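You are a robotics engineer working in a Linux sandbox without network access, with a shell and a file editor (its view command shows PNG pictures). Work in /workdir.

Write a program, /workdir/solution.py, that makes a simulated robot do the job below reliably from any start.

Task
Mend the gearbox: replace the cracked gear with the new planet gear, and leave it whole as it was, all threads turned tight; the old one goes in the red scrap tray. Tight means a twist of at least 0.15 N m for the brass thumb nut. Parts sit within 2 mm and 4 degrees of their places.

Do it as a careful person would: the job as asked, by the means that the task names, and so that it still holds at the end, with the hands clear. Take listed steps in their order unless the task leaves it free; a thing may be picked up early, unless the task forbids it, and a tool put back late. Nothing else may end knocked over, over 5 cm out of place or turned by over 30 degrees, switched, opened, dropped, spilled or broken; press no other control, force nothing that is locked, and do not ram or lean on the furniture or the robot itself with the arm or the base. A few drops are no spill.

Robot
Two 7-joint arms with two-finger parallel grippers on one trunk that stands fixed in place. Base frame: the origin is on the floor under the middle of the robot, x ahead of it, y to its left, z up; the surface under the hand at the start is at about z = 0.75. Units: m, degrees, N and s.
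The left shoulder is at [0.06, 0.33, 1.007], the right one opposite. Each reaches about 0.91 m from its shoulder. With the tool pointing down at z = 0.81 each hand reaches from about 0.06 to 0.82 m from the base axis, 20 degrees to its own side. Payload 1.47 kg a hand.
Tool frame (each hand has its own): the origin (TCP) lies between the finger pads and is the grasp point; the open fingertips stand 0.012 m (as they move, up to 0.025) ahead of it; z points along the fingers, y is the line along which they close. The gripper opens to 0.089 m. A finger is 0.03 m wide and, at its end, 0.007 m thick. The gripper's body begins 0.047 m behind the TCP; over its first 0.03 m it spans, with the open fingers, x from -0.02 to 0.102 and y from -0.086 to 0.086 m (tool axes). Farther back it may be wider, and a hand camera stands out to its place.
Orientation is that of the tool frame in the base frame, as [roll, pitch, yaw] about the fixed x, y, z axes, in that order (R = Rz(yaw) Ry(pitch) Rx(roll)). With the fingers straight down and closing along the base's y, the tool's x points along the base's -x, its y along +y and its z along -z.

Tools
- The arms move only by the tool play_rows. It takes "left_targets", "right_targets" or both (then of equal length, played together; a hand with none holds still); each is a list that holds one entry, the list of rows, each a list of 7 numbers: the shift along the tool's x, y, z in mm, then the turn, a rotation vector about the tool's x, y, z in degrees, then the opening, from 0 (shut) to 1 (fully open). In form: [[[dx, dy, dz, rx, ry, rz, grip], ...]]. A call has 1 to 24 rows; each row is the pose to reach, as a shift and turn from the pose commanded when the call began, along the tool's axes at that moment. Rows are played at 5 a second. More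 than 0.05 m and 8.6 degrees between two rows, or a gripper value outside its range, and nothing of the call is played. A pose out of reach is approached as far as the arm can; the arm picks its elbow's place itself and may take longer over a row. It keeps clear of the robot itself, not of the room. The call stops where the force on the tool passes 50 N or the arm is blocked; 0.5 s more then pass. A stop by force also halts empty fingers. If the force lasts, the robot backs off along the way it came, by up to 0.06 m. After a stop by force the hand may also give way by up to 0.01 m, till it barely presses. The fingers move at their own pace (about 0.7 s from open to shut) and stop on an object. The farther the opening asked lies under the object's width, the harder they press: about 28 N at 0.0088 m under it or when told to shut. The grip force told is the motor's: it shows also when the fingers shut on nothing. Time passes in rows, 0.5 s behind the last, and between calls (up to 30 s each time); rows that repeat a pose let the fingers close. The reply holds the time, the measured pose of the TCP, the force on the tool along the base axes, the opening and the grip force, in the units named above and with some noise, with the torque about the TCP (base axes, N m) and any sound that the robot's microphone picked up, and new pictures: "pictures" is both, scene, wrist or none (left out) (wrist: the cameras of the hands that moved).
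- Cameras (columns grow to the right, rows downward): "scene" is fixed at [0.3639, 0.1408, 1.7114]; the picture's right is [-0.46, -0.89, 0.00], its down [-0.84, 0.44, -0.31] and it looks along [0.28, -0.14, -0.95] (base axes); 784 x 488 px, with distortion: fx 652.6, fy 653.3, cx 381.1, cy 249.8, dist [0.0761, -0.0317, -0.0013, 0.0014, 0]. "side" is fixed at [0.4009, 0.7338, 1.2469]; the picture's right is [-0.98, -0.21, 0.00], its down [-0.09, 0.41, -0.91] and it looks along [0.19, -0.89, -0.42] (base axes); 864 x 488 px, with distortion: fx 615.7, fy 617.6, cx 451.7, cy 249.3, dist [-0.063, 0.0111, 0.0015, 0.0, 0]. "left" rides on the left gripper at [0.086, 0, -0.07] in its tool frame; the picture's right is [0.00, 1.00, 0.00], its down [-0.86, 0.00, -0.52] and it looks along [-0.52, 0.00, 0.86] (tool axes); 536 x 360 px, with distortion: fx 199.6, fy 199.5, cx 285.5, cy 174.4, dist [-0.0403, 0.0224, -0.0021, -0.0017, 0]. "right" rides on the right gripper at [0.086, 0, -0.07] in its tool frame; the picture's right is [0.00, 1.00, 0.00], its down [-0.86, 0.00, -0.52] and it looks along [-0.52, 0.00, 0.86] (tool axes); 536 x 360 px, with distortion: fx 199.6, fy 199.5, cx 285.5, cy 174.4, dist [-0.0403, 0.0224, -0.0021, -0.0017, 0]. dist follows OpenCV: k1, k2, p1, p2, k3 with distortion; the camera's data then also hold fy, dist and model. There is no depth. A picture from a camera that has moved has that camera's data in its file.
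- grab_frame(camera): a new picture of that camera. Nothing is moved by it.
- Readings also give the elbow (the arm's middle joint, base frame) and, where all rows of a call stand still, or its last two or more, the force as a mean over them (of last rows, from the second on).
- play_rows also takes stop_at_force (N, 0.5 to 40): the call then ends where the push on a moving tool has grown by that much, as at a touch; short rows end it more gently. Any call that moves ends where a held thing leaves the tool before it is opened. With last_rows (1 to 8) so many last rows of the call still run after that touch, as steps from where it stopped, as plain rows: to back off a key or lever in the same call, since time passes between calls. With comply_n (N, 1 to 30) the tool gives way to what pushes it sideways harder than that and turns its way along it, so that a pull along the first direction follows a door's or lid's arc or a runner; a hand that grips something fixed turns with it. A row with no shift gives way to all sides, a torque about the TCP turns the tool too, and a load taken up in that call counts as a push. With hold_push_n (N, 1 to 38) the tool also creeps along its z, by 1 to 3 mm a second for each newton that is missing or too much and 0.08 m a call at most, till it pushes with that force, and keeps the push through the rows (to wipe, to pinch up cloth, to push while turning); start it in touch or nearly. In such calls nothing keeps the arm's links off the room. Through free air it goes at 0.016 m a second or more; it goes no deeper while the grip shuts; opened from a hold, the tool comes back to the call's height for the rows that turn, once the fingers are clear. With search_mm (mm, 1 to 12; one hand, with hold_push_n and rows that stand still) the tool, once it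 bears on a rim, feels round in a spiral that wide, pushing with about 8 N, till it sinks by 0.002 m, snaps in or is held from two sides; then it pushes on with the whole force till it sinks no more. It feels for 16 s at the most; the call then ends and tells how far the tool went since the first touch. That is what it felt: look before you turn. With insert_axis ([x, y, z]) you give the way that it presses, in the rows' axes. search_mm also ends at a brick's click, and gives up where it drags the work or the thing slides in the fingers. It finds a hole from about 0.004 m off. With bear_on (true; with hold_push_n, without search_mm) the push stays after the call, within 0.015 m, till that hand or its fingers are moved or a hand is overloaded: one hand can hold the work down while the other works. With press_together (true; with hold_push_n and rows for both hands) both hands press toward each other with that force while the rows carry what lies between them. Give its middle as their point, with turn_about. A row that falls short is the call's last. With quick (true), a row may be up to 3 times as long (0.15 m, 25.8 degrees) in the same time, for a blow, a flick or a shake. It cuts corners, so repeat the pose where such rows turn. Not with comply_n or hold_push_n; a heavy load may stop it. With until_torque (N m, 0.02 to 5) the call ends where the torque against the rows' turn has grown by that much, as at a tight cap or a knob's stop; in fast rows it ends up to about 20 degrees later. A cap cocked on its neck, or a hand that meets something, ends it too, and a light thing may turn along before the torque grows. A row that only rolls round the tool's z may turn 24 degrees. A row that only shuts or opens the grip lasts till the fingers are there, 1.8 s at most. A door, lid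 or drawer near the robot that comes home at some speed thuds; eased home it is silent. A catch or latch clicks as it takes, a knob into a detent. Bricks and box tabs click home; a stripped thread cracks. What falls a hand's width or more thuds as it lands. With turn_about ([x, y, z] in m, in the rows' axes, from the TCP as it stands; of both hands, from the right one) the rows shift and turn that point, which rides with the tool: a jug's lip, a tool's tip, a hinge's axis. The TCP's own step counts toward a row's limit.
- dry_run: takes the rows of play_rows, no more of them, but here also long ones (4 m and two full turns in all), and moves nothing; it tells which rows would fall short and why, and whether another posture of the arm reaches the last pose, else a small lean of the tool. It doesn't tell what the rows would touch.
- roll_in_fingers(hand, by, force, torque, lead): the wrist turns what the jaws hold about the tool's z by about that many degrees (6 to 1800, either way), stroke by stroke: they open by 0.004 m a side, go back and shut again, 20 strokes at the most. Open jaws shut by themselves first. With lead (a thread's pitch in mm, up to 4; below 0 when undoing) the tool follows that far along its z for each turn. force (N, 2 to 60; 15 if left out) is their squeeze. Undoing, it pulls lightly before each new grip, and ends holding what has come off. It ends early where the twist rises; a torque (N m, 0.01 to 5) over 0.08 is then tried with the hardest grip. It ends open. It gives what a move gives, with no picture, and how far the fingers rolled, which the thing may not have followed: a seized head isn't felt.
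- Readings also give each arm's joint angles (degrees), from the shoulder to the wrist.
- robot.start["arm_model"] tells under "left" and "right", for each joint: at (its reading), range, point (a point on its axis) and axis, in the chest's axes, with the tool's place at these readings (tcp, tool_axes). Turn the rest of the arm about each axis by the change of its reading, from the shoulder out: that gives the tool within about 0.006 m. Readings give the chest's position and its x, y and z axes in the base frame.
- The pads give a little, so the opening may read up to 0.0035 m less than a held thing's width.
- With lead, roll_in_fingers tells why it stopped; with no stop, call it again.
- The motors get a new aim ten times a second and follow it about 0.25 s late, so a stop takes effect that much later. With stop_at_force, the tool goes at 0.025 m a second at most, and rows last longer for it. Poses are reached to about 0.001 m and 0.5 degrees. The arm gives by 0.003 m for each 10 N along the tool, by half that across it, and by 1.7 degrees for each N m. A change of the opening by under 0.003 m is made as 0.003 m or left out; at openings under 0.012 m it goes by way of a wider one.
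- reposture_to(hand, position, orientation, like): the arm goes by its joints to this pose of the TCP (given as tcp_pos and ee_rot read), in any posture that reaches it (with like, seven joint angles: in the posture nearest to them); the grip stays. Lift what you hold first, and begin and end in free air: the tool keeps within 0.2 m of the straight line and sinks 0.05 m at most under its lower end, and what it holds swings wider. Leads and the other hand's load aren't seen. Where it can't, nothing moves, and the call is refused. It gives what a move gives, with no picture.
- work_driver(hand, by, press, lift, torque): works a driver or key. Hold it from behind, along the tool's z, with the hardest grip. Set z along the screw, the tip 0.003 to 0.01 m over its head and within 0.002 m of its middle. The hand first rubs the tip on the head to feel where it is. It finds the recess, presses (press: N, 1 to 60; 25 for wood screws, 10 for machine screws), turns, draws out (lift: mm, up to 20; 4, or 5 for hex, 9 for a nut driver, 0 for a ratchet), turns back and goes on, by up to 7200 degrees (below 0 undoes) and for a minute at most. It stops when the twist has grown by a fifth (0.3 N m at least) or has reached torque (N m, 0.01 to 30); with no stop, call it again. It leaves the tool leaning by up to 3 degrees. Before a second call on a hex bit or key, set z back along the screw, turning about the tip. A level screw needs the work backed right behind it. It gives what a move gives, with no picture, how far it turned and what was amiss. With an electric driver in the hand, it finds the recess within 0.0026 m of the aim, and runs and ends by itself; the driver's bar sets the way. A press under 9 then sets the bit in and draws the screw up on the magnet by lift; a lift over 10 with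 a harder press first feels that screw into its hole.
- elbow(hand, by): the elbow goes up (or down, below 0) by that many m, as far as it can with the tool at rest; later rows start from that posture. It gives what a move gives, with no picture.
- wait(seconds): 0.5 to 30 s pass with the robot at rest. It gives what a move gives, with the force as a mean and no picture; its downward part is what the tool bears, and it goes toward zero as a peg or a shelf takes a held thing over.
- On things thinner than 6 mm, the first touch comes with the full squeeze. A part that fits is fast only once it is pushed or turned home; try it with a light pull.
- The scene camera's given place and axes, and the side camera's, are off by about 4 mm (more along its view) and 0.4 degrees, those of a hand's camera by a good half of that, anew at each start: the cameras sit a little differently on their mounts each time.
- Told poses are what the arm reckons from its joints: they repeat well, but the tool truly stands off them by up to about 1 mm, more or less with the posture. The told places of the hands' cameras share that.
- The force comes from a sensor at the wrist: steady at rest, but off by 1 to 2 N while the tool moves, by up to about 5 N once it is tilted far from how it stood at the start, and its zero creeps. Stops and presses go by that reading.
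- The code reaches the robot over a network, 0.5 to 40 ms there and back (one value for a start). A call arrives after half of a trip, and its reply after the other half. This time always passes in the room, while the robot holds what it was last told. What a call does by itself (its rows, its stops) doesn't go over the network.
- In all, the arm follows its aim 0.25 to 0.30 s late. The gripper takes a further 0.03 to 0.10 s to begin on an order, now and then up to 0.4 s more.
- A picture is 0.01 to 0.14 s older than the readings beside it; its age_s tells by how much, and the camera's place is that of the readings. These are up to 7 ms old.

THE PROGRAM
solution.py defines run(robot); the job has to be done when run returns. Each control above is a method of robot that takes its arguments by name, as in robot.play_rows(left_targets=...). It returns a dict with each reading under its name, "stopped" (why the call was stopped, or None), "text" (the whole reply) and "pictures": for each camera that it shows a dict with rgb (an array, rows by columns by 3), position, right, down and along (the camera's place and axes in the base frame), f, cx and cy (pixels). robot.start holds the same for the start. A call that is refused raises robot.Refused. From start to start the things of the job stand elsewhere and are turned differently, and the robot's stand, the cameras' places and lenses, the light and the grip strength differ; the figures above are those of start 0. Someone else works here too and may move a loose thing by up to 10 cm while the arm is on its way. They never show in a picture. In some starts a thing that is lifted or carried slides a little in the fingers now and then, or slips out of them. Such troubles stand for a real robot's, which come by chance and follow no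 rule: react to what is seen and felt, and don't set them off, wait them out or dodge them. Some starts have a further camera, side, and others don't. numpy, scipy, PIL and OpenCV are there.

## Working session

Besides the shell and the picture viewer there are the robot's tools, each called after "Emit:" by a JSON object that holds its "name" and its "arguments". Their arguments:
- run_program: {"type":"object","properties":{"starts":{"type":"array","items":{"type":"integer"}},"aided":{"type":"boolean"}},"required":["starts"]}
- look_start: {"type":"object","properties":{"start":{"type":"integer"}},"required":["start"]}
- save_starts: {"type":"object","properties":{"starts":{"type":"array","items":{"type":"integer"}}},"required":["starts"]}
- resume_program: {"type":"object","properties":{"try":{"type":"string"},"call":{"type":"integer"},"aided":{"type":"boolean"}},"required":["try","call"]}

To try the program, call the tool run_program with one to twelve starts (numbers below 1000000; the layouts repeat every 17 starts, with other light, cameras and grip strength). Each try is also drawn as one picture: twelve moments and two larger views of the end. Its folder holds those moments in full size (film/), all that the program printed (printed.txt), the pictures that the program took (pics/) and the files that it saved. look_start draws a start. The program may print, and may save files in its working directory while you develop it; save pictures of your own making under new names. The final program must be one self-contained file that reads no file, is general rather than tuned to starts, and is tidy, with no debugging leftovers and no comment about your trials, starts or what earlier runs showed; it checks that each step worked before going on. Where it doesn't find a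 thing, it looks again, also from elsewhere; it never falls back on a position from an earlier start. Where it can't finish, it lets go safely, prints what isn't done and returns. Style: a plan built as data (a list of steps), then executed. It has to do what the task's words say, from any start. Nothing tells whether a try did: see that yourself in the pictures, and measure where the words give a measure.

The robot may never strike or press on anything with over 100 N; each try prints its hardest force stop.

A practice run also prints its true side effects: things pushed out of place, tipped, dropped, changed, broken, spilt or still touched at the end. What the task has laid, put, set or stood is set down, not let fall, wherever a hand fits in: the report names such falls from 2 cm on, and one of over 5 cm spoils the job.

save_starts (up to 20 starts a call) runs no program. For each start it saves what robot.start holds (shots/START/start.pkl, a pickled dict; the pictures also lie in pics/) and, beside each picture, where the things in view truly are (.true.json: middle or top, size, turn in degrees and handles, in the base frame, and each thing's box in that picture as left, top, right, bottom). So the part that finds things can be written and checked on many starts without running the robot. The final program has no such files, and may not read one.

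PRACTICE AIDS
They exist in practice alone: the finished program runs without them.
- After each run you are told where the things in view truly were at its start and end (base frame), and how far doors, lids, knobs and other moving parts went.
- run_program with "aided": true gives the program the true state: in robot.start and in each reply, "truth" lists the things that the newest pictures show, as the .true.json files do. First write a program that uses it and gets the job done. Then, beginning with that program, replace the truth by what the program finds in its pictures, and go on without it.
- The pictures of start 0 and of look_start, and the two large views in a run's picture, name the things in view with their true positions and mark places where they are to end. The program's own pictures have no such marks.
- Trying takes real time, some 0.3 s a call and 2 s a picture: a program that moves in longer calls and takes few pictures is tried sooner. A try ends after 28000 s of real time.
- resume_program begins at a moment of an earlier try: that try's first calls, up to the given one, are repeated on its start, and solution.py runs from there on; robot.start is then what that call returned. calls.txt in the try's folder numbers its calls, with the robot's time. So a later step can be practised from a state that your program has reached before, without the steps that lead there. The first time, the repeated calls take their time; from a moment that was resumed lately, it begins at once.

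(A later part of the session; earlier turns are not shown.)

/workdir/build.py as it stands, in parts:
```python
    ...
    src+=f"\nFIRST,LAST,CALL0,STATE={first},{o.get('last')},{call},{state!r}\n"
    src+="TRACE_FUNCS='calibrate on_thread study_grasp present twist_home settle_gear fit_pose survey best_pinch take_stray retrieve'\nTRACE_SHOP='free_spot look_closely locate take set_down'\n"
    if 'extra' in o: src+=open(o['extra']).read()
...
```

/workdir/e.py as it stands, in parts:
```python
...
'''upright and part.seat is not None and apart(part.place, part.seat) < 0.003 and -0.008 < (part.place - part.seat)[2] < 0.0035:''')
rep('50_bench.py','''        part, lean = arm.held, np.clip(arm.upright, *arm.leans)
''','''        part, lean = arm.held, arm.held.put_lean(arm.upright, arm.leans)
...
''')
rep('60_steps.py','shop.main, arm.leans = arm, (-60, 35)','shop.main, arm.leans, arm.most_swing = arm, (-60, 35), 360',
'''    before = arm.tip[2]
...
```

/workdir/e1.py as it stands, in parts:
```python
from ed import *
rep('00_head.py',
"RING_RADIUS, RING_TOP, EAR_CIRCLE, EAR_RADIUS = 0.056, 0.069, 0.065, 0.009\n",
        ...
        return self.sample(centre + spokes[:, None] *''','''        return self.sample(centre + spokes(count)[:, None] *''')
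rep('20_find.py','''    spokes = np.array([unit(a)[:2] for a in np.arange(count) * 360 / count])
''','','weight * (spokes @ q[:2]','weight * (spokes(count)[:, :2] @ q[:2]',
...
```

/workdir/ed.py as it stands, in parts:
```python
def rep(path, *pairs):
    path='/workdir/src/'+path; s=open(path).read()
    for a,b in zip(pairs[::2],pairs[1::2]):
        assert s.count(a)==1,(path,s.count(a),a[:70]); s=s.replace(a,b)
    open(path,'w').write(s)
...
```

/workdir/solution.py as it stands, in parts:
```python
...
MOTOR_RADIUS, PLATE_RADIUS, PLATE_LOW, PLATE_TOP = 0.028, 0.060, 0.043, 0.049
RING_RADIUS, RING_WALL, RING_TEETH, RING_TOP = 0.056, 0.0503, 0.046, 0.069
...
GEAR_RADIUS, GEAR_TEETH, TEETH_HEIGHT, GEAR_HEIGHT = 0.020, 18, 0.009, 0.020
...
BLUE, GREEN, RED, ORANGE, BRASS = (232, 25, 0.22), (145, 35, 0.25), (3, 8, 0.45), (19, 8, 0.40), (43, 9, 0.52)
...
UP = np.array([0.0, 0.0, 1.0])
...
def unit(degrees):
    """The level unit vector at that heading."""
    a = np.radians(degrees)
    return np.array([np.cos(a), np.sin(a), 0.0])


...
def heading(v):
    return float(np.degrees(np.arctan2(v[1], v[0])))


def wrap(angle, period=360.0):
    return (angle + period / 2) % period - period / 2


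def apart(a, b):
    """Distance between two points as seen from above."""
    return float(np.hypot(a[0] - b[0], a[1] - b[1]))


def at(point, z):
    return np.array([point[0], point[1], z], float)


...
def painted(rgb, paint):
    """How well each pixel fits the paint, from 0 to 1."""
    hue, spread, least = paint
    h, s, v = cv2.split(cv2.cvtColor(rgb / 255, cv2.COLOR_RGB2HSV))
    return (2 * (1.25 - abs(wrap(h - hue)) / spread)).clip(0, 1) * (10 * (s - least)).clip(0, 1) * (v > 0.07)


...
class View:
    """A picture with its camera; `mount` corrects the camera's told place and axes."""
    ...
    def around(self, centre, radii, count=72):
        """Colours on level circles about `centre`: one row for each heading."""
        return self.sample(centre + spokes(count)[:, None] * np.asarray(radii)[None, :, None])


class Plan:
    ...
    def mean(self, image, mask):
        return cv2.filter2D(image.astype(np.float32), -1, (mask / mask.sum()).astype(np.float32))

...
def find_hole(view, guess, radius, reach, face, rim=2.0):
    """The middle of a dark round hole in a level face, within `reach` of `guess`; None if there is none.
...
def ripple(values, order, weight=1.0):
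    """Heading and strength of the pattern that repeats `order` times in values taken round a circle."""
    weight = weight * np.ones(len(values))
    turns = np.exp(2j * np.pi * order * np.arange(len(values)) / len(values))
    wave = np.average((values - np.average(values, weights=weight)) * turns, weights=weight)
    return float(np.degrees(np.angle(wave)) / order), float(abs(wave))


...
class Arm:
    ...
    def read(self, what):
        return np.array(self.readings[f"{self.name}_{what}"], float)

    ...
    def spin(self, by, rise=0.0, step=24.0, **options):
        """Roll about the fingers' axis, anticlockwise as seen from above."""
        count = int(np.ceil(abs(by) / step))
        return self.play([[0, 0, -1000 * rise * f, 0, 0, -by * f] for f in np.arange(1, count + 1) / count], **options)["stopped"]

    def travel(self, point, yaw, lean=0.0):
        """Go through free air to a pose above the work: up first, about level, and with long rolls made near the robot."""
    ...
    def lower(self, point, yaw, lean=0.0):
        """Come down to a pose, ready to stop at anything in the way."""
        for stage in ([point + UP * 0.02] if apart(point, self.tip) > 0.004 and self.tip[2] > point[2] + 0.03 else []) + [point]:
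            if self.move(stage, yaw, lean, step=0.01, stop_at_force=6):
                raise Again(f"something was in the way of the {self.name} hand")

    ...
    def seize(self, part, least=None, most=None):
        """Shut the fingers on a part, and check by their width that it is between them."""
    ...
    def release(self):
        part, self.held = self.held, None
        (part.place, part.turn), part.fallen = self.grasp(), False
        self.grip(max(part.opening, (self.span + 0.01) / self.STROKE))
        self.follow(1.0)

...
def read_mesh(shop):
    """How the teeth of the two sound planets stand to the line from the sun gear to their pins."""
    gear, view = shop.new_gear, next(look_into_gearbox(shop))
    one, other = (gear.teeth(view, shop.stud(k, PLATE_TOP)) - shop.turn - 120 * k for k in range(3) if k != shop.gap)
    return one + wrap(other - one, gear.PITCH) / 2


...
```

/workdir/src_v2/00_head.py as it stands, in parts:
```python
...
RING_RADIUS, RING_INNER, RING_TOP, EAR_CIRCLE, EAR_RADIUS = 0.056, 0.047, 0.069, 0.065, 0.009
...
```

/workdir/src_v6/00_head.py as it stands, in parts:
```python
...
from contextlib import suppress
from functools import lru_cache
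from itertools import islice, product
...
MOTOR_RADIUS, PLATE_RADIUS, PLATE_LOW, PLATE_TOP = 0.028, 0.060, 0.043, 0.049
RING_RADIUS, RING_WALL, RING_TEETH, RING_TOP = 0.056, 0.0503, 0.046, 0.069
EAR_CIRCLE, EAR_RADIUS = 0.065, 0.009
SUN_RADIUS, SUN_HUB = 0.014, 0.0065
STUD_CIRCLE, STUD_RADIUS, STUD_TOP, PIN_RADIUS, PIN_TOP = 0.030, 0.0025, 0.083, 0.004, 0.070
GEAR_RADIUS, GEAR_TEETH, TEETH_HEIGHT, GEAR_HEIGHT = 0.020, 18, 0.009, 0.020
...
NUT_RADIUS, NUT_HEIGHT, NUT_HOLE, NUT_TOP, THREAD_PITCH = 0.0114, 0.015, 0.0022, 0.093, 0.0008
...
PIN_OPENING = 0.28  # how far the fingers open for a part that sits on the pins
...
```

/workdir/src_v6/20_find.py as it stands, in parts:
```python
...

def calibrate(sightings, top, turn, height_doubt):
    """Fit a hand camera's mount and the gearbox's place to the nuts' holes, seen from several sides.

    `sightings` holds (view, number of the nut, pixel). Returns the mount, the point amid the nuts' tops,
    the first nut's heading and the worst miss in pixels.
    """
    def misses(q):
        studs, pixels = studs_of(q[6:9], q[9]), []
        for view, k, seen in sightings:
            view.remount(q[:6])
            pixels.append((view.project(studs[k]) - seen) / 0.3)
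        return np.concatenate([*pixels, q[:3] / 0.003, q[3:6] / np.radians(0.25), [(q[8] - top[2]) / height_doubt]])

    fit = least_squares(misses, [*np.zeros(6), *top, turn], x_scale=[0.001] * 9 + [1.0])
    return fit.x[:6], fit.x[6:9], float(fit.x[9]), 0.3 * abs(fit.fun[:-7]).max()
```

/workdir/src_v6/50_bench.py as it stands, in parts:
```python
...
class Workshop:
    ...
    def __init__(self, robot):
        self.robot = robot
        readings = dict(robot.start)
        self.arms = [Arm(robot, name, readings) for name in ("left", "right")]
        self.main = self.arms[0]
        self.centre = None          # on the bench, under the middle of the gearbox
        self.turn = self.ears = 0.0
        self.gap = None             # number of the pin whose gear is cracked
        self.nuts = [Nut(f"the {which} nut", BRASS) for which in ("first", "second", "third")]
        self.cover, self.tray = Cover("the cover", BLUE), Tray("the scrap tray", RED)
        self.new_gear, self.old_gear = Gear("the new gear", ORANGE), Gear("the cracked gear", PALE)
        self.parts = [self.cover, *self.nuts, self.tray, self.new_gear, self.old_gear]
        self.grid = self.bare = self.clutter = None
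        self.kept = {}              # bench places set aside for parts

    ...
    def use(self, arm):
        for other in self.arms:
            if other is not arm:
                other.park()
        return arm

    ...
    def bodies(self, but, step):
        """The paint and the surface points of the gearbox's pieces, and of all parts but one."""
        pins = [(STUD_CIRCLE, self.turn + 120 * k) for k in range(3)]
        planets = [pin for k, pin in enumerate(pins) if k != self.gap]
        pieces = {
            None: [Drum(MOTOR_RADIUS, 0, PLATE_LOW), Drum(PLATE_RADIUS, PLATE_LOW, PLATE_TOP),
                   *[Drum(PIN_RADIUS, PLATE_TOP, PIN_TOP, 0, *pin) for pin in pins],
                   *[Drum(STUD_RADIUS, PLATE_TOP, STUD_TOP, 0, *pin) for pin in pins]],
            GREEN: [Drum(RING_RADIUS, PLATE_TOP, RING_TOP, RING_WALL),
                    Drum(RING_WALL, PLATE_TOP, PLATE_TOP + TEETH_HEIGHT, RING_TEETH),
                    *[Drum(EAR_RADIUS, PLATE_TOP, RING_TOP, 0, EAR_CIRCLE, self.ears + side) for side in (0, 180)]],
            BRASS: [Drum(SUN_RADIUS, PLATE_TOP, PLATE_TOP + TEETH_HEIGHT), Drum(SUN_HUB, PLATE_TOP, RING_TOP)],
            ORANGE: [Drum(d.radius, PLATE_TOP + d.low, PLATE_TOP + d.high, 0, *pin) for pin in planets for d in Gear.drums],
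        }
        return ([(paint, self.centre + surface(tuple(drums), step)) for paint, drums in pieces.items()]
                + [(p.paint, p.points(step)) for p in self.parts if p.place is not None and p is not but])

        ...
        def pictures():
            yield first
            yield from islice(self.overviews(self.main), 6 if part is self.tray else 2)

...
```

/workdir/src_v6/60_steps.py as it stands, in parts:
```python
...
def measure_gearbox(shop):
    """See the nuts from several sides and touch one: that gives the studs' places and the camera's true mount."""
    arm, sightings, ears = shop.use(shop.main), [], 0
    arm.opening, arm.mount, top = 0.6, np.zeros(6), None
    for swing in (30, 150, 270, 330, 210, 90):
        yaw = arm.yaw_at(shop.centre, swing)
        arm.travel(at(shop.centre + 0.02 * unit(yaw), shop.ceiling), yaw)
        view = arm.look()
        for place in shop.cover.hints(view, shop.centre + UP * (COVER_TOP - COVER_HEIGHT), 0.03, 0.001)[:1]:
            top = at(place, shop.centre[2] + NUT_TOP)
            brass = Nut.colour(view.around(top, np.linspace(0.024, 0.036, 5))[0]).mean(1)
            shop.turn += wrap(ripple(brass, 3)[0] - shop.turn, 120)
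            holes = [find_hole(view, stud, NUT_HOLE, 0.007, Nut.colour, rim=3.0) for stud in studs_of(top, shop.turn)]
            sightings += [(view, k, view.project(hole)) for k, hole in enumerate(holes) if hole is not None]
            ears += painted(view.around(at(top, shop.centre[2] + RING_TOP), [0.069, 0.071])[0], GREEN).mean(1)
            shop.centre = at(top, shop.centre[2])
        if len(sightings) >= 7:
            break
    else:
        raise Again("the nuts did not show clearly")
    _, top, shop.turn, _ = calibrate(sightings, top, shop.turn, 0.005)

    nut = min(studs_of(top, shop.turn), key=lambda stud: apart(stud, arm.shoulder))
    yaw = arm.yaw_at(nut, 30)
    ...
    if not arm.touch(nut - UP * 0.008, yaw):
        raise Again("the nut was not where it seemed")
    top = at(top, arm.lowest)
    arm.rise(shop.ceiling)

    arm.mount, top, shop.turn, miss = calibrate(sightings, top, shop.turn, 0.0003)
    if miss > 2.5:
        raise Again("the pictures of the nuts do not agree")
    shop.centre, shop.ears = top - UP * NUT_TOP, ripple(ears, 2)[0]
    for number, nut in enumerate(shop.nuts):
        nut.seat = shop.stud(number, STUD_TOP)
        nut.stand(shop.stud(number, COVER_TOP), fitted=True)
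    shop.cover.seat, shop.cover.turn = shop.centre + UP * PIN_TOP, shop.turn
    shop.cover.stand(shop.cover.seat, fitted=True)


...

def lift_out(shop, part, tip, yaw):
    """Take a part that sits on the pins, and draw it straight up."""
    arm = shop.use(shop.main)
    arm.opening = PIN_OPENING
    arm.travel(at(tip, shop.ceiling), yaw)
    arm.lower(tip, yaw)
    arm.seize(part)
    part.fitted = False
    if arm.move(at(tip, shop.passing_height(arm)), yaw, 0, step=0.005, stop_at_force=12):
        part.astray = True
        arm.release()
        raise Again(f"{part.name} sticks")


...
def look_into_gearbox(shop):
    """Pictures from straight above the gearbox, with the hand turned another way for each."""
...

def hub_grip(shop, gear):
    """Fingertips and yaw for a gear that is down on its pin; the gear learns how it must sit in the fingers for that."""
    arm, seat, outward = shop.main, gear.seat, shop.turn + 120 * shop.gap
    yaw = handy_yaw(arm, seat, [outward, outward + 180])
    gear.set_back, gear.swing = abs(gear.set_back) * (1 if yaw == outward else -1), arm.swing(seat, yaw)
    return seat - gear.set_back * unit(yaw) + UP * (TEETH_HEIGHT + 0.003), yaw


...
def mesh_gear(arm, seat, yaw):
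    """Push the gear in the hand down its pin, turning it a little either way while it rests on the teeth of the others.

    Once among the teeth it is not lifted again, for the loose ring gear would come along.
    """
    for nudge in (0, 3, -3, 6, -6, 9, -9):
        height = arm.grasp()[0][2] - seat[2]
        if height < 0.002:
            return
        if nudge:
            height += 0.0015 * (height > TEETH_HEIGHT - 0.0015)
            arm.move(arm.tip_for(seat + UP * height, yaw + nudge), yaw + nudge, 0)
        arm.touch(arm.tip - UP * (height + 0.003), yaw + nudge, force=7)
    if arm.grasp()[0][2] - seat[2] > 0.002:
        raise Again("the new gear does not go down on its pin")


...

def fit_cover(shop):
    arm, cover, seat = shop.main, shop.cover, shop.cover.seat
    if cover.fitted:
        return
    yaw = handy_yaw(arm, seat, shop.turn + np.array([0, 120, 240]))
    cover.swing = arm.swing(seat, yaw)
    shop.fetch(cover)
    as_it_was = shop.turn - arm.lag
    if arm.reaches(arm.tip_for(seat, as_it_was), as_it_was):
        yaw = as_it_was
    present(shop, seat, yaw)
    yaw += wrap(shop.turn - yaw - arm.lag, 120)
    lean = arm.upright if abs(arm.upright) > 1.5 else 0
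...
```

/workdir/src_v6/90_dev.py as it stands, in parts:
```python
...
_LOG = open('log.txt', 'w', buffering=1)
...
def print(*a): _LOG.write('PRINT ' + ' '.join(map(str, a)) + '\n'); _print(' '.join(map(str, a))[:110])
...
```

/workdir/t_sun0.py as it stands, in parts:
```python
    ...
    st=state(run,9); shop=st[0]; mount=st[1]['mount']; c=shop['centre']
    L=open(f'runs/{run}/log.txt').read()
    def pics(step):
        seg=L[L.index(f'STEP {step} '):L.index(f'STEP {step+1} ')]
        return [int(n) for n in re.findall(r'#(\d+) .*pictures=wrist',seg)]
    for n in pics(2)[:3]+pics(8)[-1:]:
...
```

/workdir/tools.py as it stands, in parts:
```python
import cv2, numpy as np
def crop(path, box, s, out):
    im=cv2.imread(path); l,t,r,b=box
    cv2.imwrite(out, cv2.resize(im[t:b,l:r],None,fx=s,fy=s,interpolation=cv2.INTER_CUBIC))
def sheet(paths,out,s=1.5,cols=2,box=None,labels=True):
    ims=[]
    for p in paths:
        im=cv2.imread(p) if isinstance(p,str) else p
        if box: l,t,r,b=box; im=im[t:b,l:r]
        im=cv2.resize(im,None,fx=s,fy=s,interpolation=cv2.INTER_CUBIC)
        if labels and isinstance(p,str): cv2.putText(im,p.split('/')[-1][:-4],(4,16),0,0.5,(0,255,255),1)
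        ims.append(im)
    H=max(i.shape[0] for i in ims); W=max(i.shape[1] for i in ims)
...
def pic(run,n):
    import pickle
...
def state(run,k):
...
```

View /workdir/v/sun0.png

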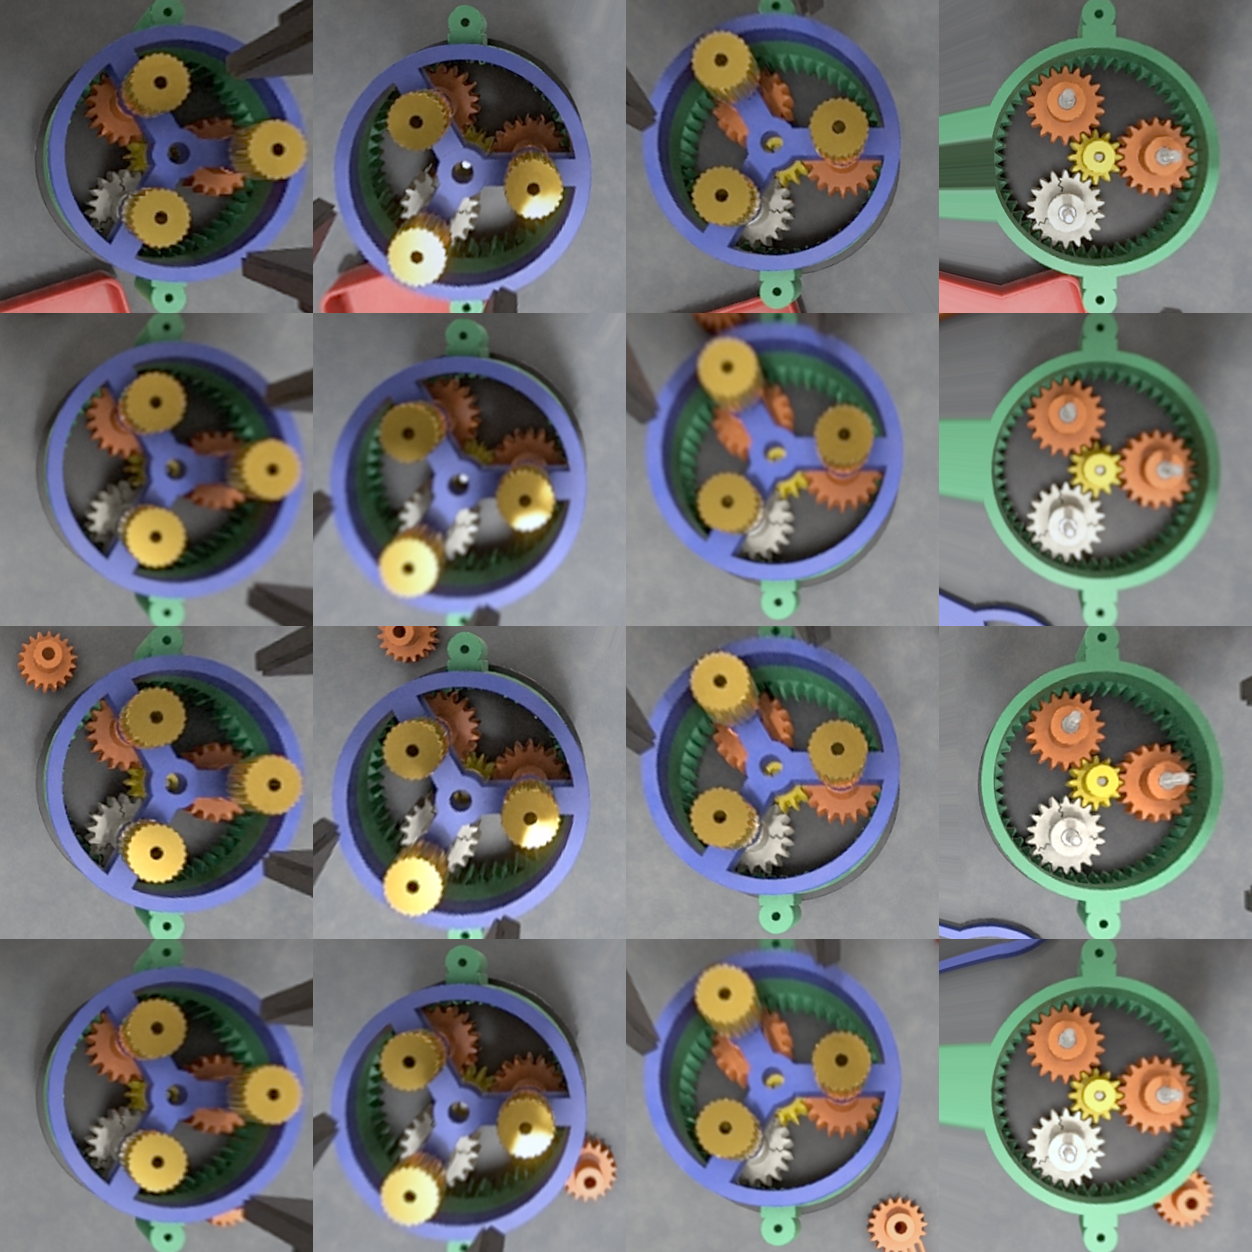

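```bash
cd /workdir && export OMP_NUM_THREADS=1 && cat > t_sun1.py <<'E'
import sys,re,glob,cv2,numpy as np,os
sys.path.insert(0,'.')
from solution import *
from tools import *
green=lambda rgb: painted(rgb,GREEN)
def ears(c,views,z=RING_TOP,log=None):
    top=c+UP*z
    g=0
    for v in views:
        rgb,seen=v.around(top,[0.069,0.071]); g=g+(green(rgb)*seen).mean(1)
    rough=ripple(g,2)[0]
    hs=[find_hole(v,top+s*0.0675*unit(rough),0.0022,0.006,green) for v in views for s in(-1,1)]
    hs=[h for h in hs if h is not None]
    return rough,[wrap(heading(h-top)-90,180) for h in hs],[apart(h,top)*1000 for h in hs]
def sun(c,v):
    rgb=v.around(c+UP*(PLATE_TOP+TEETH_HEIGHT),np.linspace(0.0115,0.0135,5),96)[0]
    y=(2*rgb[...,1]-rgb[...,0]-rgb[...,2]).clip(0).mean(1)
    return ripple(y,12)
for d in sorted(glob.glob('runs/02[49]_start*')+glob.glob('runs/021_start*')):
    run=d[5:]
    if not os.path.exists(d+'/state9.txt') or not os.path.exists(d+'/state2.txt'): continue
    st=state(run,9); shop=st[0]; mount=st[1]['mount']; c=shop['centre']; T=wrap(shop['turn'],120)
    L=open(f'runs/{run}/log.txt').read()
    def pics(step):
        seg=L[L.index(f'STEP {step} '):L.index(f'STEP {step+1} ')]
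        return [int(n) for n in re.findall(r'#(\d+) .*pictures=wrist',seg)]
    vs=[View(pic(run,n)[0],mount) for n in pics(2)]
    P,last=pic(run,pics(8)[-1]); v=View(P,mount)
    tr={t['name']:t for t in last.get('truth',[])}
    r,e,rad=ears(c,vs); r1,e1,rad1=ears(c,[v]); S,a=sun(c,v)
    E=np.median(e)
    print(run,f'T {T:.2f} rough {wrap(r-90,180):.1f} E',np.round(e,1),f'r {np.mean(rad):.1f}/{np.mean(rad1):.1f} open',np.round(e1,1),f'S {S:.1f} a {a:.0f} turned {wrap(S-T+4*(E-T),30):.1f} true',tr.get('sun gear',{}).get('yaw'))
E
python3 t_sun1.py
```

```text
021_start24 T 0.27 rough 0.6 E [ 0.2  0.5  0.1  0.2  0.5 -0.1] r 66.2/66.2 open [0.3 0.2] S 0.3 a 15 turned -0.2 true -90.0
021_start27 T 0.12 rough 0.1 E [-0.1  0.5  0.   0.   0.2 -0.2] r 66.2/66.2 open [-0.   0.4] S -0.0 a 15 turned -0.5 true -90.0
021_start30 T -0.07 rough -0.5 E [ 0.1 -0.2 -0.1 -0.1 -0.  -0. ] r 66.2/66.3 open [-0.1  0. ] S -0.3 a 13 turned -0.2 true -90.0
021_start31 T 0.01 rough -0.0 E [ 0.3 -0.2 -0.3 -0.   0.1] r 66.3/66.2 open [ 0.2 -0.1] S -0.2 a 12 turned -0.5 true -90.0
021_start32 T -0.07 rough 0.2 E [-0.3  0.2 -0.1  0.1 -0.2] r 66.2/66.3 open [-0.   0.1] S -0.3 a 18 turned -0.4 true -90.0
021_start33 T -0.08 rough 0.2 E [-0.5  0.2  0.3 -0.2  0.  -0.2] r 66.2/66.2 open [ 0.2 -0.3] S -0.2 a 14 turned -0.1 true -90.0
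021_start34 T 0.02 rough 0.3 E [-0.2  0.3  0.1 -0.   0.1 -0.1] r 66.2/66.2 open [-0.1  0.4] S -0.1 a 15 turned -0.1 true -90.0
021_start35 T 0.12 rough 0.3 E [-0.2  0.2  0.3  0.1  0.2  0.1] r 66.2/66.2 open [0.3 0.1] S 0.2 a 16 turned 0.2 true -90.0
021_start38 T -0.03 rough -0.1 E [ 0.2 -0.2 -0.  -0.1 -0.2  0.2] r 66.2/66.2 open [ 0.3 -0.3] S -0.4 a 16 turned -0.5 true -90.0
021_start41 T -0.13 rough 0.0 E [-0.2  0.1 -0.1 -0.3 -0.1 -0.2] r 66.2/66.4 open [ 0.2 -0.4] S -0.2 a 15 turned -0.2 true -90.0
024_start30 T -0.25 rough -0.6 E [-0.  -0.5 -0.3 -0.3 -0.3 -0.1] r 66.2/66.3 open [-0.1 -0.3] S -0.3 a 14 turned -0.1 true -90.0
024_start33 T -0.03 rough 0.2 E [-0.3  0.1 -0.2  0.  -0.1] r 66.2/66.2 open [-0.3  0.2] S -0.2 a 13 turned -0.3 true -90.0
024_start36 T 0.10 rough 0.4 E [0.2 0.1 0.1 0.1 0.3] r 66.1/66.3 open [-0.2  0.4] S -0.1 a 15 turned -0.2 true -90.0
024_start37 T -0.42 rough -0.3 E [-0.4 -0.4 -0.5 -0.5 -0.3] r 66.3/66.2 open [-0.4 -0.3] S -0.5 a 13 turned -0.2 true -90.0
024_start38 T -0.06 rough -0.2 E [ 0.  -0.1 -0.1 -0.1 -0.3  0.2] r 66.2/66.4 open [-0.1 -0.6] S -0.6 a 15 turned -0.7 true -90.0
024_start39 T -0.24 rough -0.0 E [-0.1 -0.4 -0.4 -0.3 -0.4 -0.1] r 66.2/66.2 open [-0.1 -0.4] S -0.3 a 17 turned -0.4 true -90.0
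024_start40 T -0.06 rough 0.1 E [-0.4  0.3  0.1 -0.3  0.1 -0.2] r 66.2/66.3 open [-0.1 -0. ] S -0.2 a 14 turned -0.1 true -90.0
024_start42 T -0.12 rough 0.4 E [-0.2  0.1 -0.3 -0.  -0.2] r 66.1/66.2 open [-0.2 -0.1] S -0.3 a 15 turned -0.5 true -90.0
024_start43 T -0.22 rough -0.1 E [-0.  -0.3 -0.3 -0.6  0. ] r 66.3/66.2 open [-0.4  0. ] S -0.1 a 16 turned -0.0 true -90.0
024_start44 T -0.05 rough -0.1 E [ 0.1 -0.2 -0.  -0.  -0.4  0.2] r 66.3/66.1 open [-0.1  0.1] S -0.3 a 14 turned -0.1 true -90.0
024_start45 T -0.33 rough -0.2 E [-0.  -0.5 -0.6 -0.7 -0.2] r 66.1/66.1 open [-0.1 -0.6] S -0.5 a 16 turned -0.8 true -90.0
024_start46 T 0.07 rough 0.4 E [ 0.   0.2 -0.1  0.   0.2 -0.2] r 66.2/66.2 open [-0.1  0.2] S -0.2 a 17 turned -0.5 true -90.0
029_start47 T -0.23 rough -0.7 E [ 0.  -0.2 -0.3 -0.3 -0.3 -0.1] r 66.2/66.3 open [-0.1 -0.3] S -0.2 a 19 turned 0.1 true -90.0
029_start48 T -0.06 rough -0.1 E [ 0.1 -0.1 -0.1 -0.2  0. ] r 66.2/66.4 open [ 0.1 -0.3] S -0.2 a 16 turned -0.2 true -90.0
029_start49 T -0.07 rough 0.0 E [-0.1  0.1 -0.2 -0.2  0.  -0.1] r 66.2/66.5 open [-0.1  0. ] S -0.1 a 17 turned -0.2 true -90.0
029_start50 T -0.20 rough -0.3 E [ 0.1 -0.5 -0.4  0.1 -0.5 -0. ] r 66.2/66.1 open [-0.1 -0.3] S -0.3 a 16 turned -0.1 true -90.0
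029_start51 T -0.19 rough 0.0 E [-0.3 -0.1 -0.2 -0.2 -0.1 -0.4] r 66.2/66.3 open [-0.5  0.2] S -0.4 a 15 turned -0.1 true -90.0
029_start52 T -0.06 rough 0.1 E [-0.3  0.2 -0.1  0.1 -0. ] r 66.1/66.2 open [-0.1 -0. ] S -0.1 a 15 turned 0.2 true -90.0
029_start53 T -0.07 rough 0.1 E [-0.3  0.2  0.1 -0.2  0.  -0. ] r 66.3/66.3 open [-0.  -0.1] S -0.2 a 14 turned 0.2 true -90.0
029_start55 T -0.25 rough -0.6 E [ 0.1 -0.4 -0.3 -0.1 -0.3 -0.1] r 66.2/66.3 open [ 0.1 -0.3] S -0.4 a 17 turned 0.1 true -90.0
029_start59 T 0.02 rough 0.3 E [-0.3  0.2  0.3 -0.3 -0.   0.1] r 66.2/66.2 open [ 0.2 -0.2] S -0.3 a 14 turned -0.2 true -90.0
029_start63 T 0.01 rough 0.3 E [-0.1  0.1  0.3 -0.2  0.   0. ] r 66.2/66.2 open [0.1 0.1] S 0.0 a 16 turned 0.1 true -90.0
```

```bash
cd /workdir && export OMP_NUM_THREADS=1 && python3 - <<'E'
from ed import *
rep('00_head.py','''RING_RADIUS, RING_WALL, RING_TEETH, RING_TOP = 0.056, 0.0503, 0.046, 0.069
EAR_CIRCLE, EAR_RADIUS = 0.065, 0.009
SUN_RADIUS, SUN_HUB = 0.014, 0.0065
''','''RING_RADIUS, RING_WALL, RING_INNER, RING_TOP, RING_TEETH = 0.056, 0.0503, 0.046, 0.069, 48
EAR_CIRCLE, EAR_RADIUS, EAR_HOLE = 0.066, 0.008, 0.0022
SUN_RADIUS, SUN_HUB, SUN_TEETH = 0.014, 0.0065, 12
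''')
rep('50_bench.py','PLATE_TOP + TEETH_HEIGHT, RING_TEETH)','PLATE_TOP + TEETH_HEIGHT, RING_INNER)',
'''        self.turn = self.ears = 0.0
''','''        self.turn = self.ears = 0.0     # headings of the first stud, and of the ring gear's ears as they were found
''',
'''        self.centre = None          # on the bench''','''        self.centre = None              # on the bench''',
'''        self.gap = None             # number''','''        self.gap = None                 # number''',
'''        self.kept = {}              # bench''','''        self.kept = {}                  # bench''')
rep('20_find.py','''def calibrate(sightings''','''def ears_heading(views, centre):
    """Heading of the ring gear's ears: roughly from their colour, then from the holes in them."""
    top, green = centre + UP * RING_TOP, partial(painted, paint=GREEN)
    circles = [view.around(top, [0.069, 0.071]) for view in views]
    rough = ripple(sum((green(rgb) * seen).mean(1) for rgb, seen in circles), 2)[0]
    holes = [find_hole(view, top + EAR_CIRCLE * unit(rough + side), EAR_HOLE, 0.006, green) for view in views for side in (0, 180)]
    return rough + np.median([wrap(heading(hole - top) - rough, 180) for hole in holes if hole is not None] or [0])


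def calibrate(sightings''')
rep('00_head.py','from functools import lru_cache','from functools import lru_cache, partial')
rep('60_steps.py',
'''    arm, sightings, ears = shop.use(shop.main), [], 0
''','''    arm, sightings, pictures = shop.use(shop.main), [], []
''',
'''            ears += painted(view.around(at(top, shop.centre[2] + RING_TOP), [0.069, 0.071])[0], GREEN).mean(1)
''','''            pictures.append(view.picture)
''',
'''    shop.centre, shop.ears = top - UP * NUT_TOP, ripple(ears, 2)[0]
''','''    shop.centre = top - UP * NUT_TOP
    shop.ears = ears_heading([View(picture, arm.mount) for picture in pictures], shop.centre)
''',
'''def lift_out(shop, part, tip, yaw):
    """Take a part that sits on the pins, and draw it straight up."""
    arm = shop.use(shop.main)
    arm.opening = PIN_OPENING
    arm.travel(at(tip, shop.ceiling), yaw)
    arm.lower(tip, yaw)
    arm.seize(part)
    part.fitted = False
''','''def grip_on_pins(shop, part, tip, yaw):
    arm = shop.use(shop.main)
    arm.opening = PIN_OPENING
    arm.travel(at(tip, shop.ceiling), yaw)
    arm.lower(tip, yaw)
    arm.seize(part)
    return arm


def lift_out(shop, part, tip, yaw):
    """Take a part that sits on the pins, and draw it straight up."""
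    arm = grip_on_pins(shop, part, tip, yaw)
    part.fitted = False
''',
'''def hub_grip(shop, gear):''','''def hub_grip(shop, gear, askew=0.0):''',
'''    return seat - gear.set_back * unit(yaw) + UP * (TEETH_HEIGHT + 0.003), yaw
''','''    return seat - gear.set_back * unit(yaw + askew) + UP * (TEETH_HEIGHT + 0.003), yaw + askew
''',
'''def fit_cover(shop):
    arm, cover, seat = shop.main, shop.cover, shop.cover.seat
    if cover.fitted:
        return
''','''def sun_turned(shop):
    """How far the sun gear has turned since it was found: its teeth tell that up to a pitch, the ring gear's ears the rest.

    The ring has a tooth in line with each ear, and the sun gear was in mesh with it.
    """
    view, ratio = next(look_into_gearbox(shop)), RING_TEETH / SUN_TEETH
    rgb, _ = view.around(shop.centre + UP * (PLATE_TOP + TEETH_HEIGHT), np.linspace(0.0115, 0.0135, 5), 8 * SUN_TEETH)
    yellow = (rgb @ [-1, 2, -1]).clip(0).mean(1)
    tooth, tooth_before = ripple(yellow, SUN_TEETH)[0], shop.turn - ratio * (shop.ears - shop.turn)
    rough = -ratio * wrap(ears_heading([view], shop.centre) - shop.ears, 180)
    return rough + wrap(tooth - tooth_before - rough, 360 / SUN_TEETH)


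def turn_gears_back(shop):
    """The gears run freely; if a knock has turned them, they are turned back by the new gear's hub."""
    gear, turned = shop.new_gear, sun_turned(shop)
    for _ in range(6):
        if abs(turned) < 2.5:
            return
        by = np.clip(turned * SUN_TEETH / GEAR_TEETH, -12, 12)
        arm = grip_on_pins(shop, gear, *hub_grip(shop, gear, askew=-by / 2))
        arm.spin(by, step=1, until_torque=0.1, turn_about=[*arm.offset[:2].tolist(), 0.0])
        arm.release()
        turned = sun_turned(shop)
    print(f"the sun gear stands {abs(turned):.0f} degrees from where it was")


def fit_cover(shop):
    arm, cover, seat = shop.main, shop.cover, shop.cover.seat
    if cover.fitted:
        return
    turn_gears_back(shop)
''')
E
sed -i "s/TRACE_FUNCS='calibrate /TRACE_FUNCS='calibrate sun_turned tighten read_mesh /" build.py
./build.py final && cat > t_sun2.py <<'E'
import sys,re,glob,cv2,numpy as np,os,types
sys.path.insert(0,'.')
import solution as S
from solution import *
from tools import *
for d in sorted(glob.glob('runs/03[01]_start*')+glob.glob('runs/024_start3*')):
    run=d[5:]
    if not os.path.exists(d+'/state9.txt'): continue
    st=state(run,9); mount=st[1]['mount']; shop=types.SimpleNamespace(centre=st[0]['centre'],turn=st[0]['turn'])
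    L=open(f'runs/{run}/log.txt').read()
    def pics(step):
        if f'STEP {step} ' not in L: return []
        seg=L[L.index(f'STEP {step} '):(L.index(f'STEP {step+1} ') if f'STEP {step+1} ' in L else None)]
        return [int(n) for n in re.findall(r'#(\d+) .*pictures=wrist',seg)]
    shop.ears=ears_heading([View(pic(run,n)[0],mount) for n in pics(2)],shop.centre)
    out=[]
    for n in pics(8)[-1:]:
        P,last=pic(run,n); v=View(P,mount); tr={t['name']:t for t in last.get('truth',[])}
        S.look_into_gearbox=lambda shop: iter([v])
        out.append((round(float(S.sun_turned(shop)),1),tr['sun gear']['yaw']+90,tr['ring gear']['yaw']+90))
    print(run[4:],out,end='; ')
E
python3 t_sun2.py
cat > x_train.py <<'E'
# ---- dev only: turns the gear train on purpose before the cover goes on
def dev_fit_cover(shop):
    if not globals().get('_turned'):
        globals()['_turned'] = True
        for by in ([4], [-4], [9], [-12, -12], [3], [-7]):
            for b in by:
                arm = grip_on_pins(shop, shop.new_gear, *hub_grip(shop, shop.new_gear, askew=-b / 2))
                arm.spin(b, step=1); arm.release()
            _LOG.write(f'INJECTED turn {by}\n')
            turn_gears_back(shop)
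    return fit_cover(shop)
E
./build.py dev last=12 extra=x_train.py
```

```text
1983 lines
start30 [(-0.1, 0.0, 0.0)]; start33 [(-0.3, 0.0, 0.0)]; start36 [(-0.2, 0.0, 0.0)]; start37 [(-0.2, 0.0, 0.0)]; start38 [(-0.7, 0.0, 0.0)]; start39 [(-0.4, 0.0, 0.0)]; start47 [(-0.2, 0.0, 0.0)]; start64 [(-0.3, 0.0, 0.0)]; start65 [(-0.5, 0.0, 0.0)]; start66 [(0.0, 0.0, 0.0)]; start67 [(-2.5, -2.0, 0.0)]; start68 [(-0.2, 0.0, 0.0)]; start69 [(-0.1, 0.0, 0.0)]; start70 [(-0.2, 0.0, 0.0)]; start71 [(-0.5, 0.0, 0.0)]; start72 [(-0.7, 0.0, 0.0)]; start73 [(-0.4, 0.0, 0.0)]; start74 [(0.1, 0.0, 0.0)]; start0 [(0.0, 0.0, 0.0)]; start1 [(-0.3, 0.0, 0.0)]; start12 [(-0.5, 0.0, 0.0)]; start13 [(-0.4, 0.0, 0.0)]; start14 [(-1.0, 0.0, 0.0)]; start16 [(-0.2, 0.0, 0.0)]; start4 [(-0.2, 0.0, 0.0)]; start8 [(-0.0, 0.0, 0.0)]; 2077 lines
```

Emit:
{"name": "run_program", "arguments": {"starts": [91,89,82,98,92], "aided": true}}

```text
start 91: the program ran to its end; ended at 1540 s after 870 calls; force stops 0; side effects: none; picture: runs/034_start91/film.png
truly, at the start (base frame, m): sun gear middle [0.586, 0.08, 0.811], turned -90.0 degrees; planet gear middle [0.616, 0.08, 0.811], turned 10.0 degrees; planet gear middle [0.551, -0.126, 0.762], turned 149.0 degrees; planet gear middle [0.571, 0.054, 0.811], turned -110.0 degrees; ring gear middle [0.586, 0.08, 0.811], turned -90.0 degrees; gearbox cover middle [0.586, 0.08, 0.826], turned -90.0 degrees; brass thumb nut middle [0.616, 0.08, 0.837], turned -90.0 degrees; brass thumb nut middle [0.571, 0.106, 0.837], turned -90.0 degrees; brass thumb nut middle [0.571, 0.054, 0.837], turned -90.0 degrees; cracked gear middle [0.571, 0.106, 0.811], turned 130.0 degrees; scrap top [0.69, 0.083, 0.756], turned 80.0 degrees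; nozzle case middle [0.471, 0.415, 0.773], turned -90.0 degrees; glue stick middle [0.561, 0.415, 0.793], turned -90.0 degrees; grease pot middle [0.471, 0.495, 0.771], turned -90.0 degrees; red scrap tray middle [0.69, 0.083, 0.763], turned 80.0 degrees; cleaner bottle middle [0.561, 0.495, 0.8], turned -90.0 degrees
truly, at the end (base frame, m): sun gear middle [0.586, 0.08, 0.811], turned -118.0 degrees; planet gear middle [0.616, 0.08, 0.811], turned 27.0 degrees; planet gear middle [0.571, 0.106, 0.811], turned -170.0 degrees; planet gear middle [0.571, 0.054, 0.811], turned -93.0 degrees; ring gear middle [0.581, 0.089, 0.818], turned -96.0 degrees; gearbox cover middle [0.526, 0.23, 0.756], turned -80.0 degrees; brass thumb nut middle [0.637, 0.201, 0.759], turned -101.0 degrees; brass thumb nut middle [0.487, 0.141, 0.759], turned -80.0 degrees; brass thumb nut middle [0.486, 0.01, 0.759], turned -116.0 degrees; cracked gear middle [0.691, 0.081, 0.766], turned 35.0 degrees; scrap top [0.69, 0.083, 0.756], turned 80.0 degrees; glue stick middle [0.561, 0.415, 0.793], turned -90.0 degrees; cleaner bottle middle [0.561, 0.495, 0.8], turned -90.0 degrees
the sun gear stands 0 degrees from where it was
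the sun gear stands 40 degrees from where it was
trying again: the cover does not go down on the studs
trying again: the cover does not go down on the studs
trying again: the cover does not go down on the studs
trying again: the cover does not go down on the studs
trying again: the cover does not go down on the studs
trying again: the cover does not go down on the studs
trying again: the cover does not go down on the studs
trying again: the cover does not go down on the studs
stopped: the cover does not go down on the studs; not done: put the cover back
t=1540 calls=870 right elbow min -0.3779

start 89: the program ran to its end; ended at 1602 s after 889 calls; force stops 0; side effects: none; picture: runs/034_start89/film.png
truly, at the start (base frame, m): sun gear middle [0.636, -0.02, 0.811], turned -90.0 degrees; planet gear middle [0.666, -0.02, 0.811], turned 10.0 degrees; planet gear middle [0.585, -0.099, 0.762], turned 173.0 degrees; planet gear middle [0.621, -0.046, 0.811], turned -110.0 degrees; ring gear middle [0.636, -0.02, 0.811], turned -90.0 degrees; gearbox cover middle [0.636, -0.02, 0.826], turned -90.0 degrees; brass thumb nut middle [0.666, -0.02, 0.837], turned -90.0 degrees; brass thumb nut middle [0.621, 0.006, 0.837], turned -90.0 degrees; brass thumb nut middle [0.621, -0.046, 0.837], turned -90.0 degrees; cracked gear middle [0.621, 0.006, 0.811], turned 130.0 degrees; scrap top [0.766, -0.19, 0.756], turned -90.0 degrees; nozzle case middle [0.521, 0.315, 0.773], turned -90.0 degrees; glue stick middle [0.611, 0.315, 0.793], turned -90.0 degrees
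truly, at the end (base frame, m): sun gear middle [0.636, -0.02, 0.811], turned -121.0 degrees; planet gear middle [0.666, -0.02, 0.811], turned 32.0 degrees; planet gear middle [0.621, 0.007, 0.811], turned 87.0 degrees; planet gear middle [0.621, -0.046, 0.811], turned -127.0 degrees; ring gear middle [0.63, -0.01, 0.818], turned -92.0 degrees; gearbox cover middle [0.436, -0.02, 0.754], turned -74.0 degrees; brass thumb nut middle [0.526, -0.059, 0.759], turned -71.0 degrees; brass thumb nut middle [0.535, 0.051, 0.759], turned -69.0 degrees; brass thumb nut middle [0.525, -0.129, 0.759], turned -77.0 degrees; cracked gear middle [0.765, -0.188, 0.766], turned 91.0 degrees; scrap top [0.766, -0.19, 0.756], turned -90.0 degrees; nozzle case middle [0.521, 0.315, 0.773], turned -90.0 degrees; grease pot middle [0.521, 0.395, 0.771], turned -90.0 degrees; glue stick middle [0.611, 0.315, 0.793], turned -90.0 degrees; cleaner bottle middle [0.611, 0.395, 0.8], turned -90.0 degrees
the sun gear stands 2 degrees from where it was
trying again: the cover does not go down on the studs
trying again: the cover does not go down on the studs
trying again: the cover does not go down on the studs
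the sun gear stands 6 degrees from where it was
trying again: the cover does not go down on the studs
the sun gear stands 42 degrees from where it was
trying again: the cover does not go down on the studs
trying again: the cover does not go down on the studs
trying again: the cover does not go down on the studs
trying again: the cover does not go down on the studs
stopped: the cover does not go down on the studs; not done: put the cover back
t=1602 calls=889 right elbow min -0.4731

start 82: the program ran to its end; ended at 1439 s after 819 calls; force stops 0; side effects: none; picture: runs/034_start82/film.png
truly, at the start (base frame, m): sun gear middle [0.686, 0.08, 0.811], turned -90.0 degrees; planet gear middle [0.716, 0.08, 0.811], turned 10.0 degrees; planet gear middle [0.641, 0.215, 0.762], turned 39.0 degrees; planet gear middle [0.671, 0.054, 0.811], turned -110.0 degrees; ring gear middle [0.686, 0.08, 0.811], turned -90.0 degrees; gearbox cover middle [0.686, 0.08, 0.826], turned -90.0 degrees; brass thumb nut middle [0.716, 0.08, 0.837], turned -90.0 degrees; brass thumb nut middle [0.671, 0.106, 0.837], turned -90.0 degrees; brass thumb nut middle [0.671, 0.054, 0.837], turned -90.0 degrees; cracked gear middle [0.671, 0.106, 0.811], turned 130.0 degrees; scrap top [0.683, -0.119, 0.756], turned 150.0 degrees; nozzle case middle [0.571, 0.415, 0.773], turned -90.0 degrees; glue stick middle [0.661, 0.415, 0.793], turned -90.0 degrees; grease pot middle [0.571, 0.495, 0.771], turned -90.0 degrees
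truly, at the end (base frame, m): sun gear middle [0.686, 0.08, 0.811], turned -32.0 degrees; planet gear middle [0.716, 0.08, 0.811], turned -27.0 degrees; planet gear middle [0.671, 0.106, 0.811], turned -12.0 degrees; planet gear middle [0.671, 0.054, 0.811], turned -148.0 degrees; ring gear middle [0.684, 0.089, 0.818], turned -92.0 degrees; gearbox cover middle [0.487, 0.079, 0.754], turned -99.0 degrees; brass thumb nut middle [0.716, 0.21, 0.759], turned -92.0 degrees; brass thumb nut middle [0.586, 0.15, 0.759], turned -77.0 degrees; brass thumb nut middle [0.587, 0.009, 0.759], turned -130.0 degrees; cracked gear middle [0.682, -0.121, 0.766], turned 30.0 degrees; scrap top [0.683, -0.119, 0.756], turned 150.0 degrees; nozzle case middle [0.571, 0.415, 0.773], turned -90.0 degrees
the sun gear stands 23 degrees from where it was
trying again: the cover does not go down on the studs
trying again: the cover does not go down on the studs
trying again: the cover does not go down on the studs
trying again: the cover does not go down on the studs
trying again: the fingers did not get hold of the cover
trying again: the cover does not go down on the studs
trying again: the cover does not go down on the studs
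trying again: the cover does not go down on the studs
stopped: the cover does not go down on the studs; not done: put the cover back
t=1438 calls=819 right elbow min -0.3751

start 98: the program ran to its end; ended at 1610 s after 902 calls; force stops 0; side effects: none; picture: runs/034_start98/film.png
truly, at the start (base frame, m): sun gear middle [0.586, -0.02, 0.811], turned -90.0 degrees; planet gear middle [0.616, -0.02, 0.811], turned 10.0 degrees; planet gear middle [0.426, -0.091, 0.76], turned 101.0 degrees; planet gear middle [0.571, -0.046, 0.811], turned -110.0 degrees; ring gear middle [0.586, -0.02, 0.811], turned -90.0 degrees; gearbox cover middle [0.586, -0.02, 0.826], turned -90.0 degrees; brass thumb nut middle [0.616, -0.02, 0.837], turned -90.0 degrees; brass thumb nut middle [0.571, 0.006, 0.837], turned -90.0 degrees; brass thumb nut middle [0.571, -0.046, 0.837], turned -90.0 degrees; cracked gear middle [0.571, 0.006, 0.811], turned 130.0 degrees; scrap top [0.543, 0.101, 0.756], turned -17.0 degrees; red scrap tray middle [0.543, 0.101, 0.763], turned -17.0 degrees; nozzle case middle [0.471, 0.315, 0.773], turned -90.0 degrees; glue stick middle [0.561, 0.315, 0.793], turned -90.0 degrees; grease pot middle [0.471, 0.395, 0.771], turned -90.0 degrees
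truly, at the end (base frame, m): sun gear middle [0.586, -0.02, 0.811], turned -92.0 degrees; planet gear middle [0.616, -0.02, 0.811], turned 15.0 degrees; planet gear middle [0.571, 0.006, 0.811], turned 108.0 degrees; planet gear middle [0.571, -0.046, 0.811], turned -107.0 degrees; ring gear middle [0.581, -0.01, 0.818], turned -84.0 degrees; gearbox cover middle [0.386, 0.01, 0.754], turned -100.0 degrees; brass thumb nut middle [0.655, 0.101, 0.759], turned -62.0 degrees; brass thumb nut middle [0.437, 0.1, 0.757], turned -66.0 degrees; brass thumb nut middle [0.487, -0.12, 0.759], turned -72.0 degrees; cracked gear middle [0.545, 0.099, 0.766], turned 165.0 degrees; scrap top [0.543, 0.101, 0.756], turned -17.0 degrees; nozzle case middle [0.471, 0.315, 0.773], turned -90.0 degrees; glue stick middle [0.561, 0.315, 0.793], turned -90.0 degrees; grease pot middle [0.471, 0.395, 0.771], turned -90.0 degrees; cleaner bottle middle [0.561, 0.395, 0.8], turned -90.0 degrees
trying again: the cover does not go down on the studs
trying again: the cover does not go down on the studs
trying again: the cover does not go down on the studs
the sun gear stands 4 degrees from where it was
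trying again: the cover does not go down on the studs
trying again: the cover does not go down on the studs
the sun gear stands 2 degrees from where it was
trying again: the cover does not go down on the studs
trying again: the cover does not go down on the studs
trying again: the cover does not go down on the studs
stopped: the cover does not go down on the studs; not done: put the cover back
t=1610 calls=902 right elbow min -0.393

start 92: the program ran to its end; ended at 1575 s after 862 calls; force stops 0; side effects: none; picture: runs/034_start92/film.png
truly, at the start (base frame, m): sun gear middle [0.636, 0.03, 0.811], turned -90.0 degrees; planet gear middle [0.666, 0.03, 0.811], turned 10.0 degrees; planet gear middle [0.749, -0.088, 0.762], turned -171.0 degrees; planet gear middle [0.621, 0.004, 0.811], turned -110.0 degrees; ring gear middle [0.636, 0.03, 0.811], turned -90.0 degrees; gearbox cover middle [0.636, 0.03, 0.826], turned -90.0 degrees; brass thumb nut middle [0.666, 0.03, 0.837], turned -90.0 degrees; brass thumb nut middle [0.621, 0.056, 0.837], turned -90.0 degrees; brass thumb nut middle [0.621, 0.004, 0.837], turned -90.0 degrees; cracked gear middle [0.621, 0.056, 0.811], turned 130.0 degrees; scrap top [0.62, -0.134, 0.756], turned 148.0 degrees; nozzle case middle [0.521, 0.365, 0.773], turned -90.0 degrees; glue stick middle [0.611, 0.365, 0.793], turned -90.0 degrees; grease pot middle [0.521, 0.445, 0.771], turned -90.0 degrees; cleaner bottle middle [0.611, 0.445, 0.8], turned -90.0 degrees; red scrap tray middle [0.62, -0.134, 0.763], turned 148.0 degrees
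truly, at the end (base frame, m): sun gear middle [0.636, 0.03, 0.811], turned -58.0 degrees; planet gear middle [0.666, 0.03, 0.811], turned -12.0 degrees; planet gear middle [0.621, 0.056, 0.811], turned -168.0 degrees; planet gear middle [0.621, 0.004, 0.811], turned -133.0 degrees; ring gear middle [0.635, 0.039, 0.818], turned -92.0 degrees; gearbox cover middle [0.577, 0.18, 0.756], turned -81.0 degrees; brass thumb nut middle [0.687, 0.15, 0.759], turned -112.0 degrees; brass thumb nut middle [0.537, 0.09, 0.759], turned -83.0 degrees; brass thumb nut middle [0.536, -0.039, 0.759], turned -115.0 degrees; cracked gear middle [0.618, -0.135, 0.766], turned 11.0 degrees; scrap top [0.62, -0.134, 0.756], turned 148.0 degrees; nozzle case middle [0.521, 0.365, 0.773], turned -90.0 degrees; grease pot middle [0.521, 0.445, 0.771], turned -90.0 degrees; glue stick middle [0.611, 0.365, 0.793], turned -90.0 degrees; cleaner bottle middle [0.611, 0.445, 0.8], turned -90.0 degrees
the sun gear stands 21 degrees from where it was
the sun gear stands 3 degrees from where it was
trying again: the cover does not go down on the studs
trying again: the cover does not go down on the studs
trying again: the cover does not go down on the studs
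trying again: the cover does not go down on the studs
trying again: the cover does not go down on the studs
trying again: the cover does not go down on the studs
trying again: the cover does not go down on the studs
trying again: the cover does not go down on the studs
stopped: the cover does not go down on the studs; not done: put the cover back
t=1575 calls=862 right elbow min -0.4061
```

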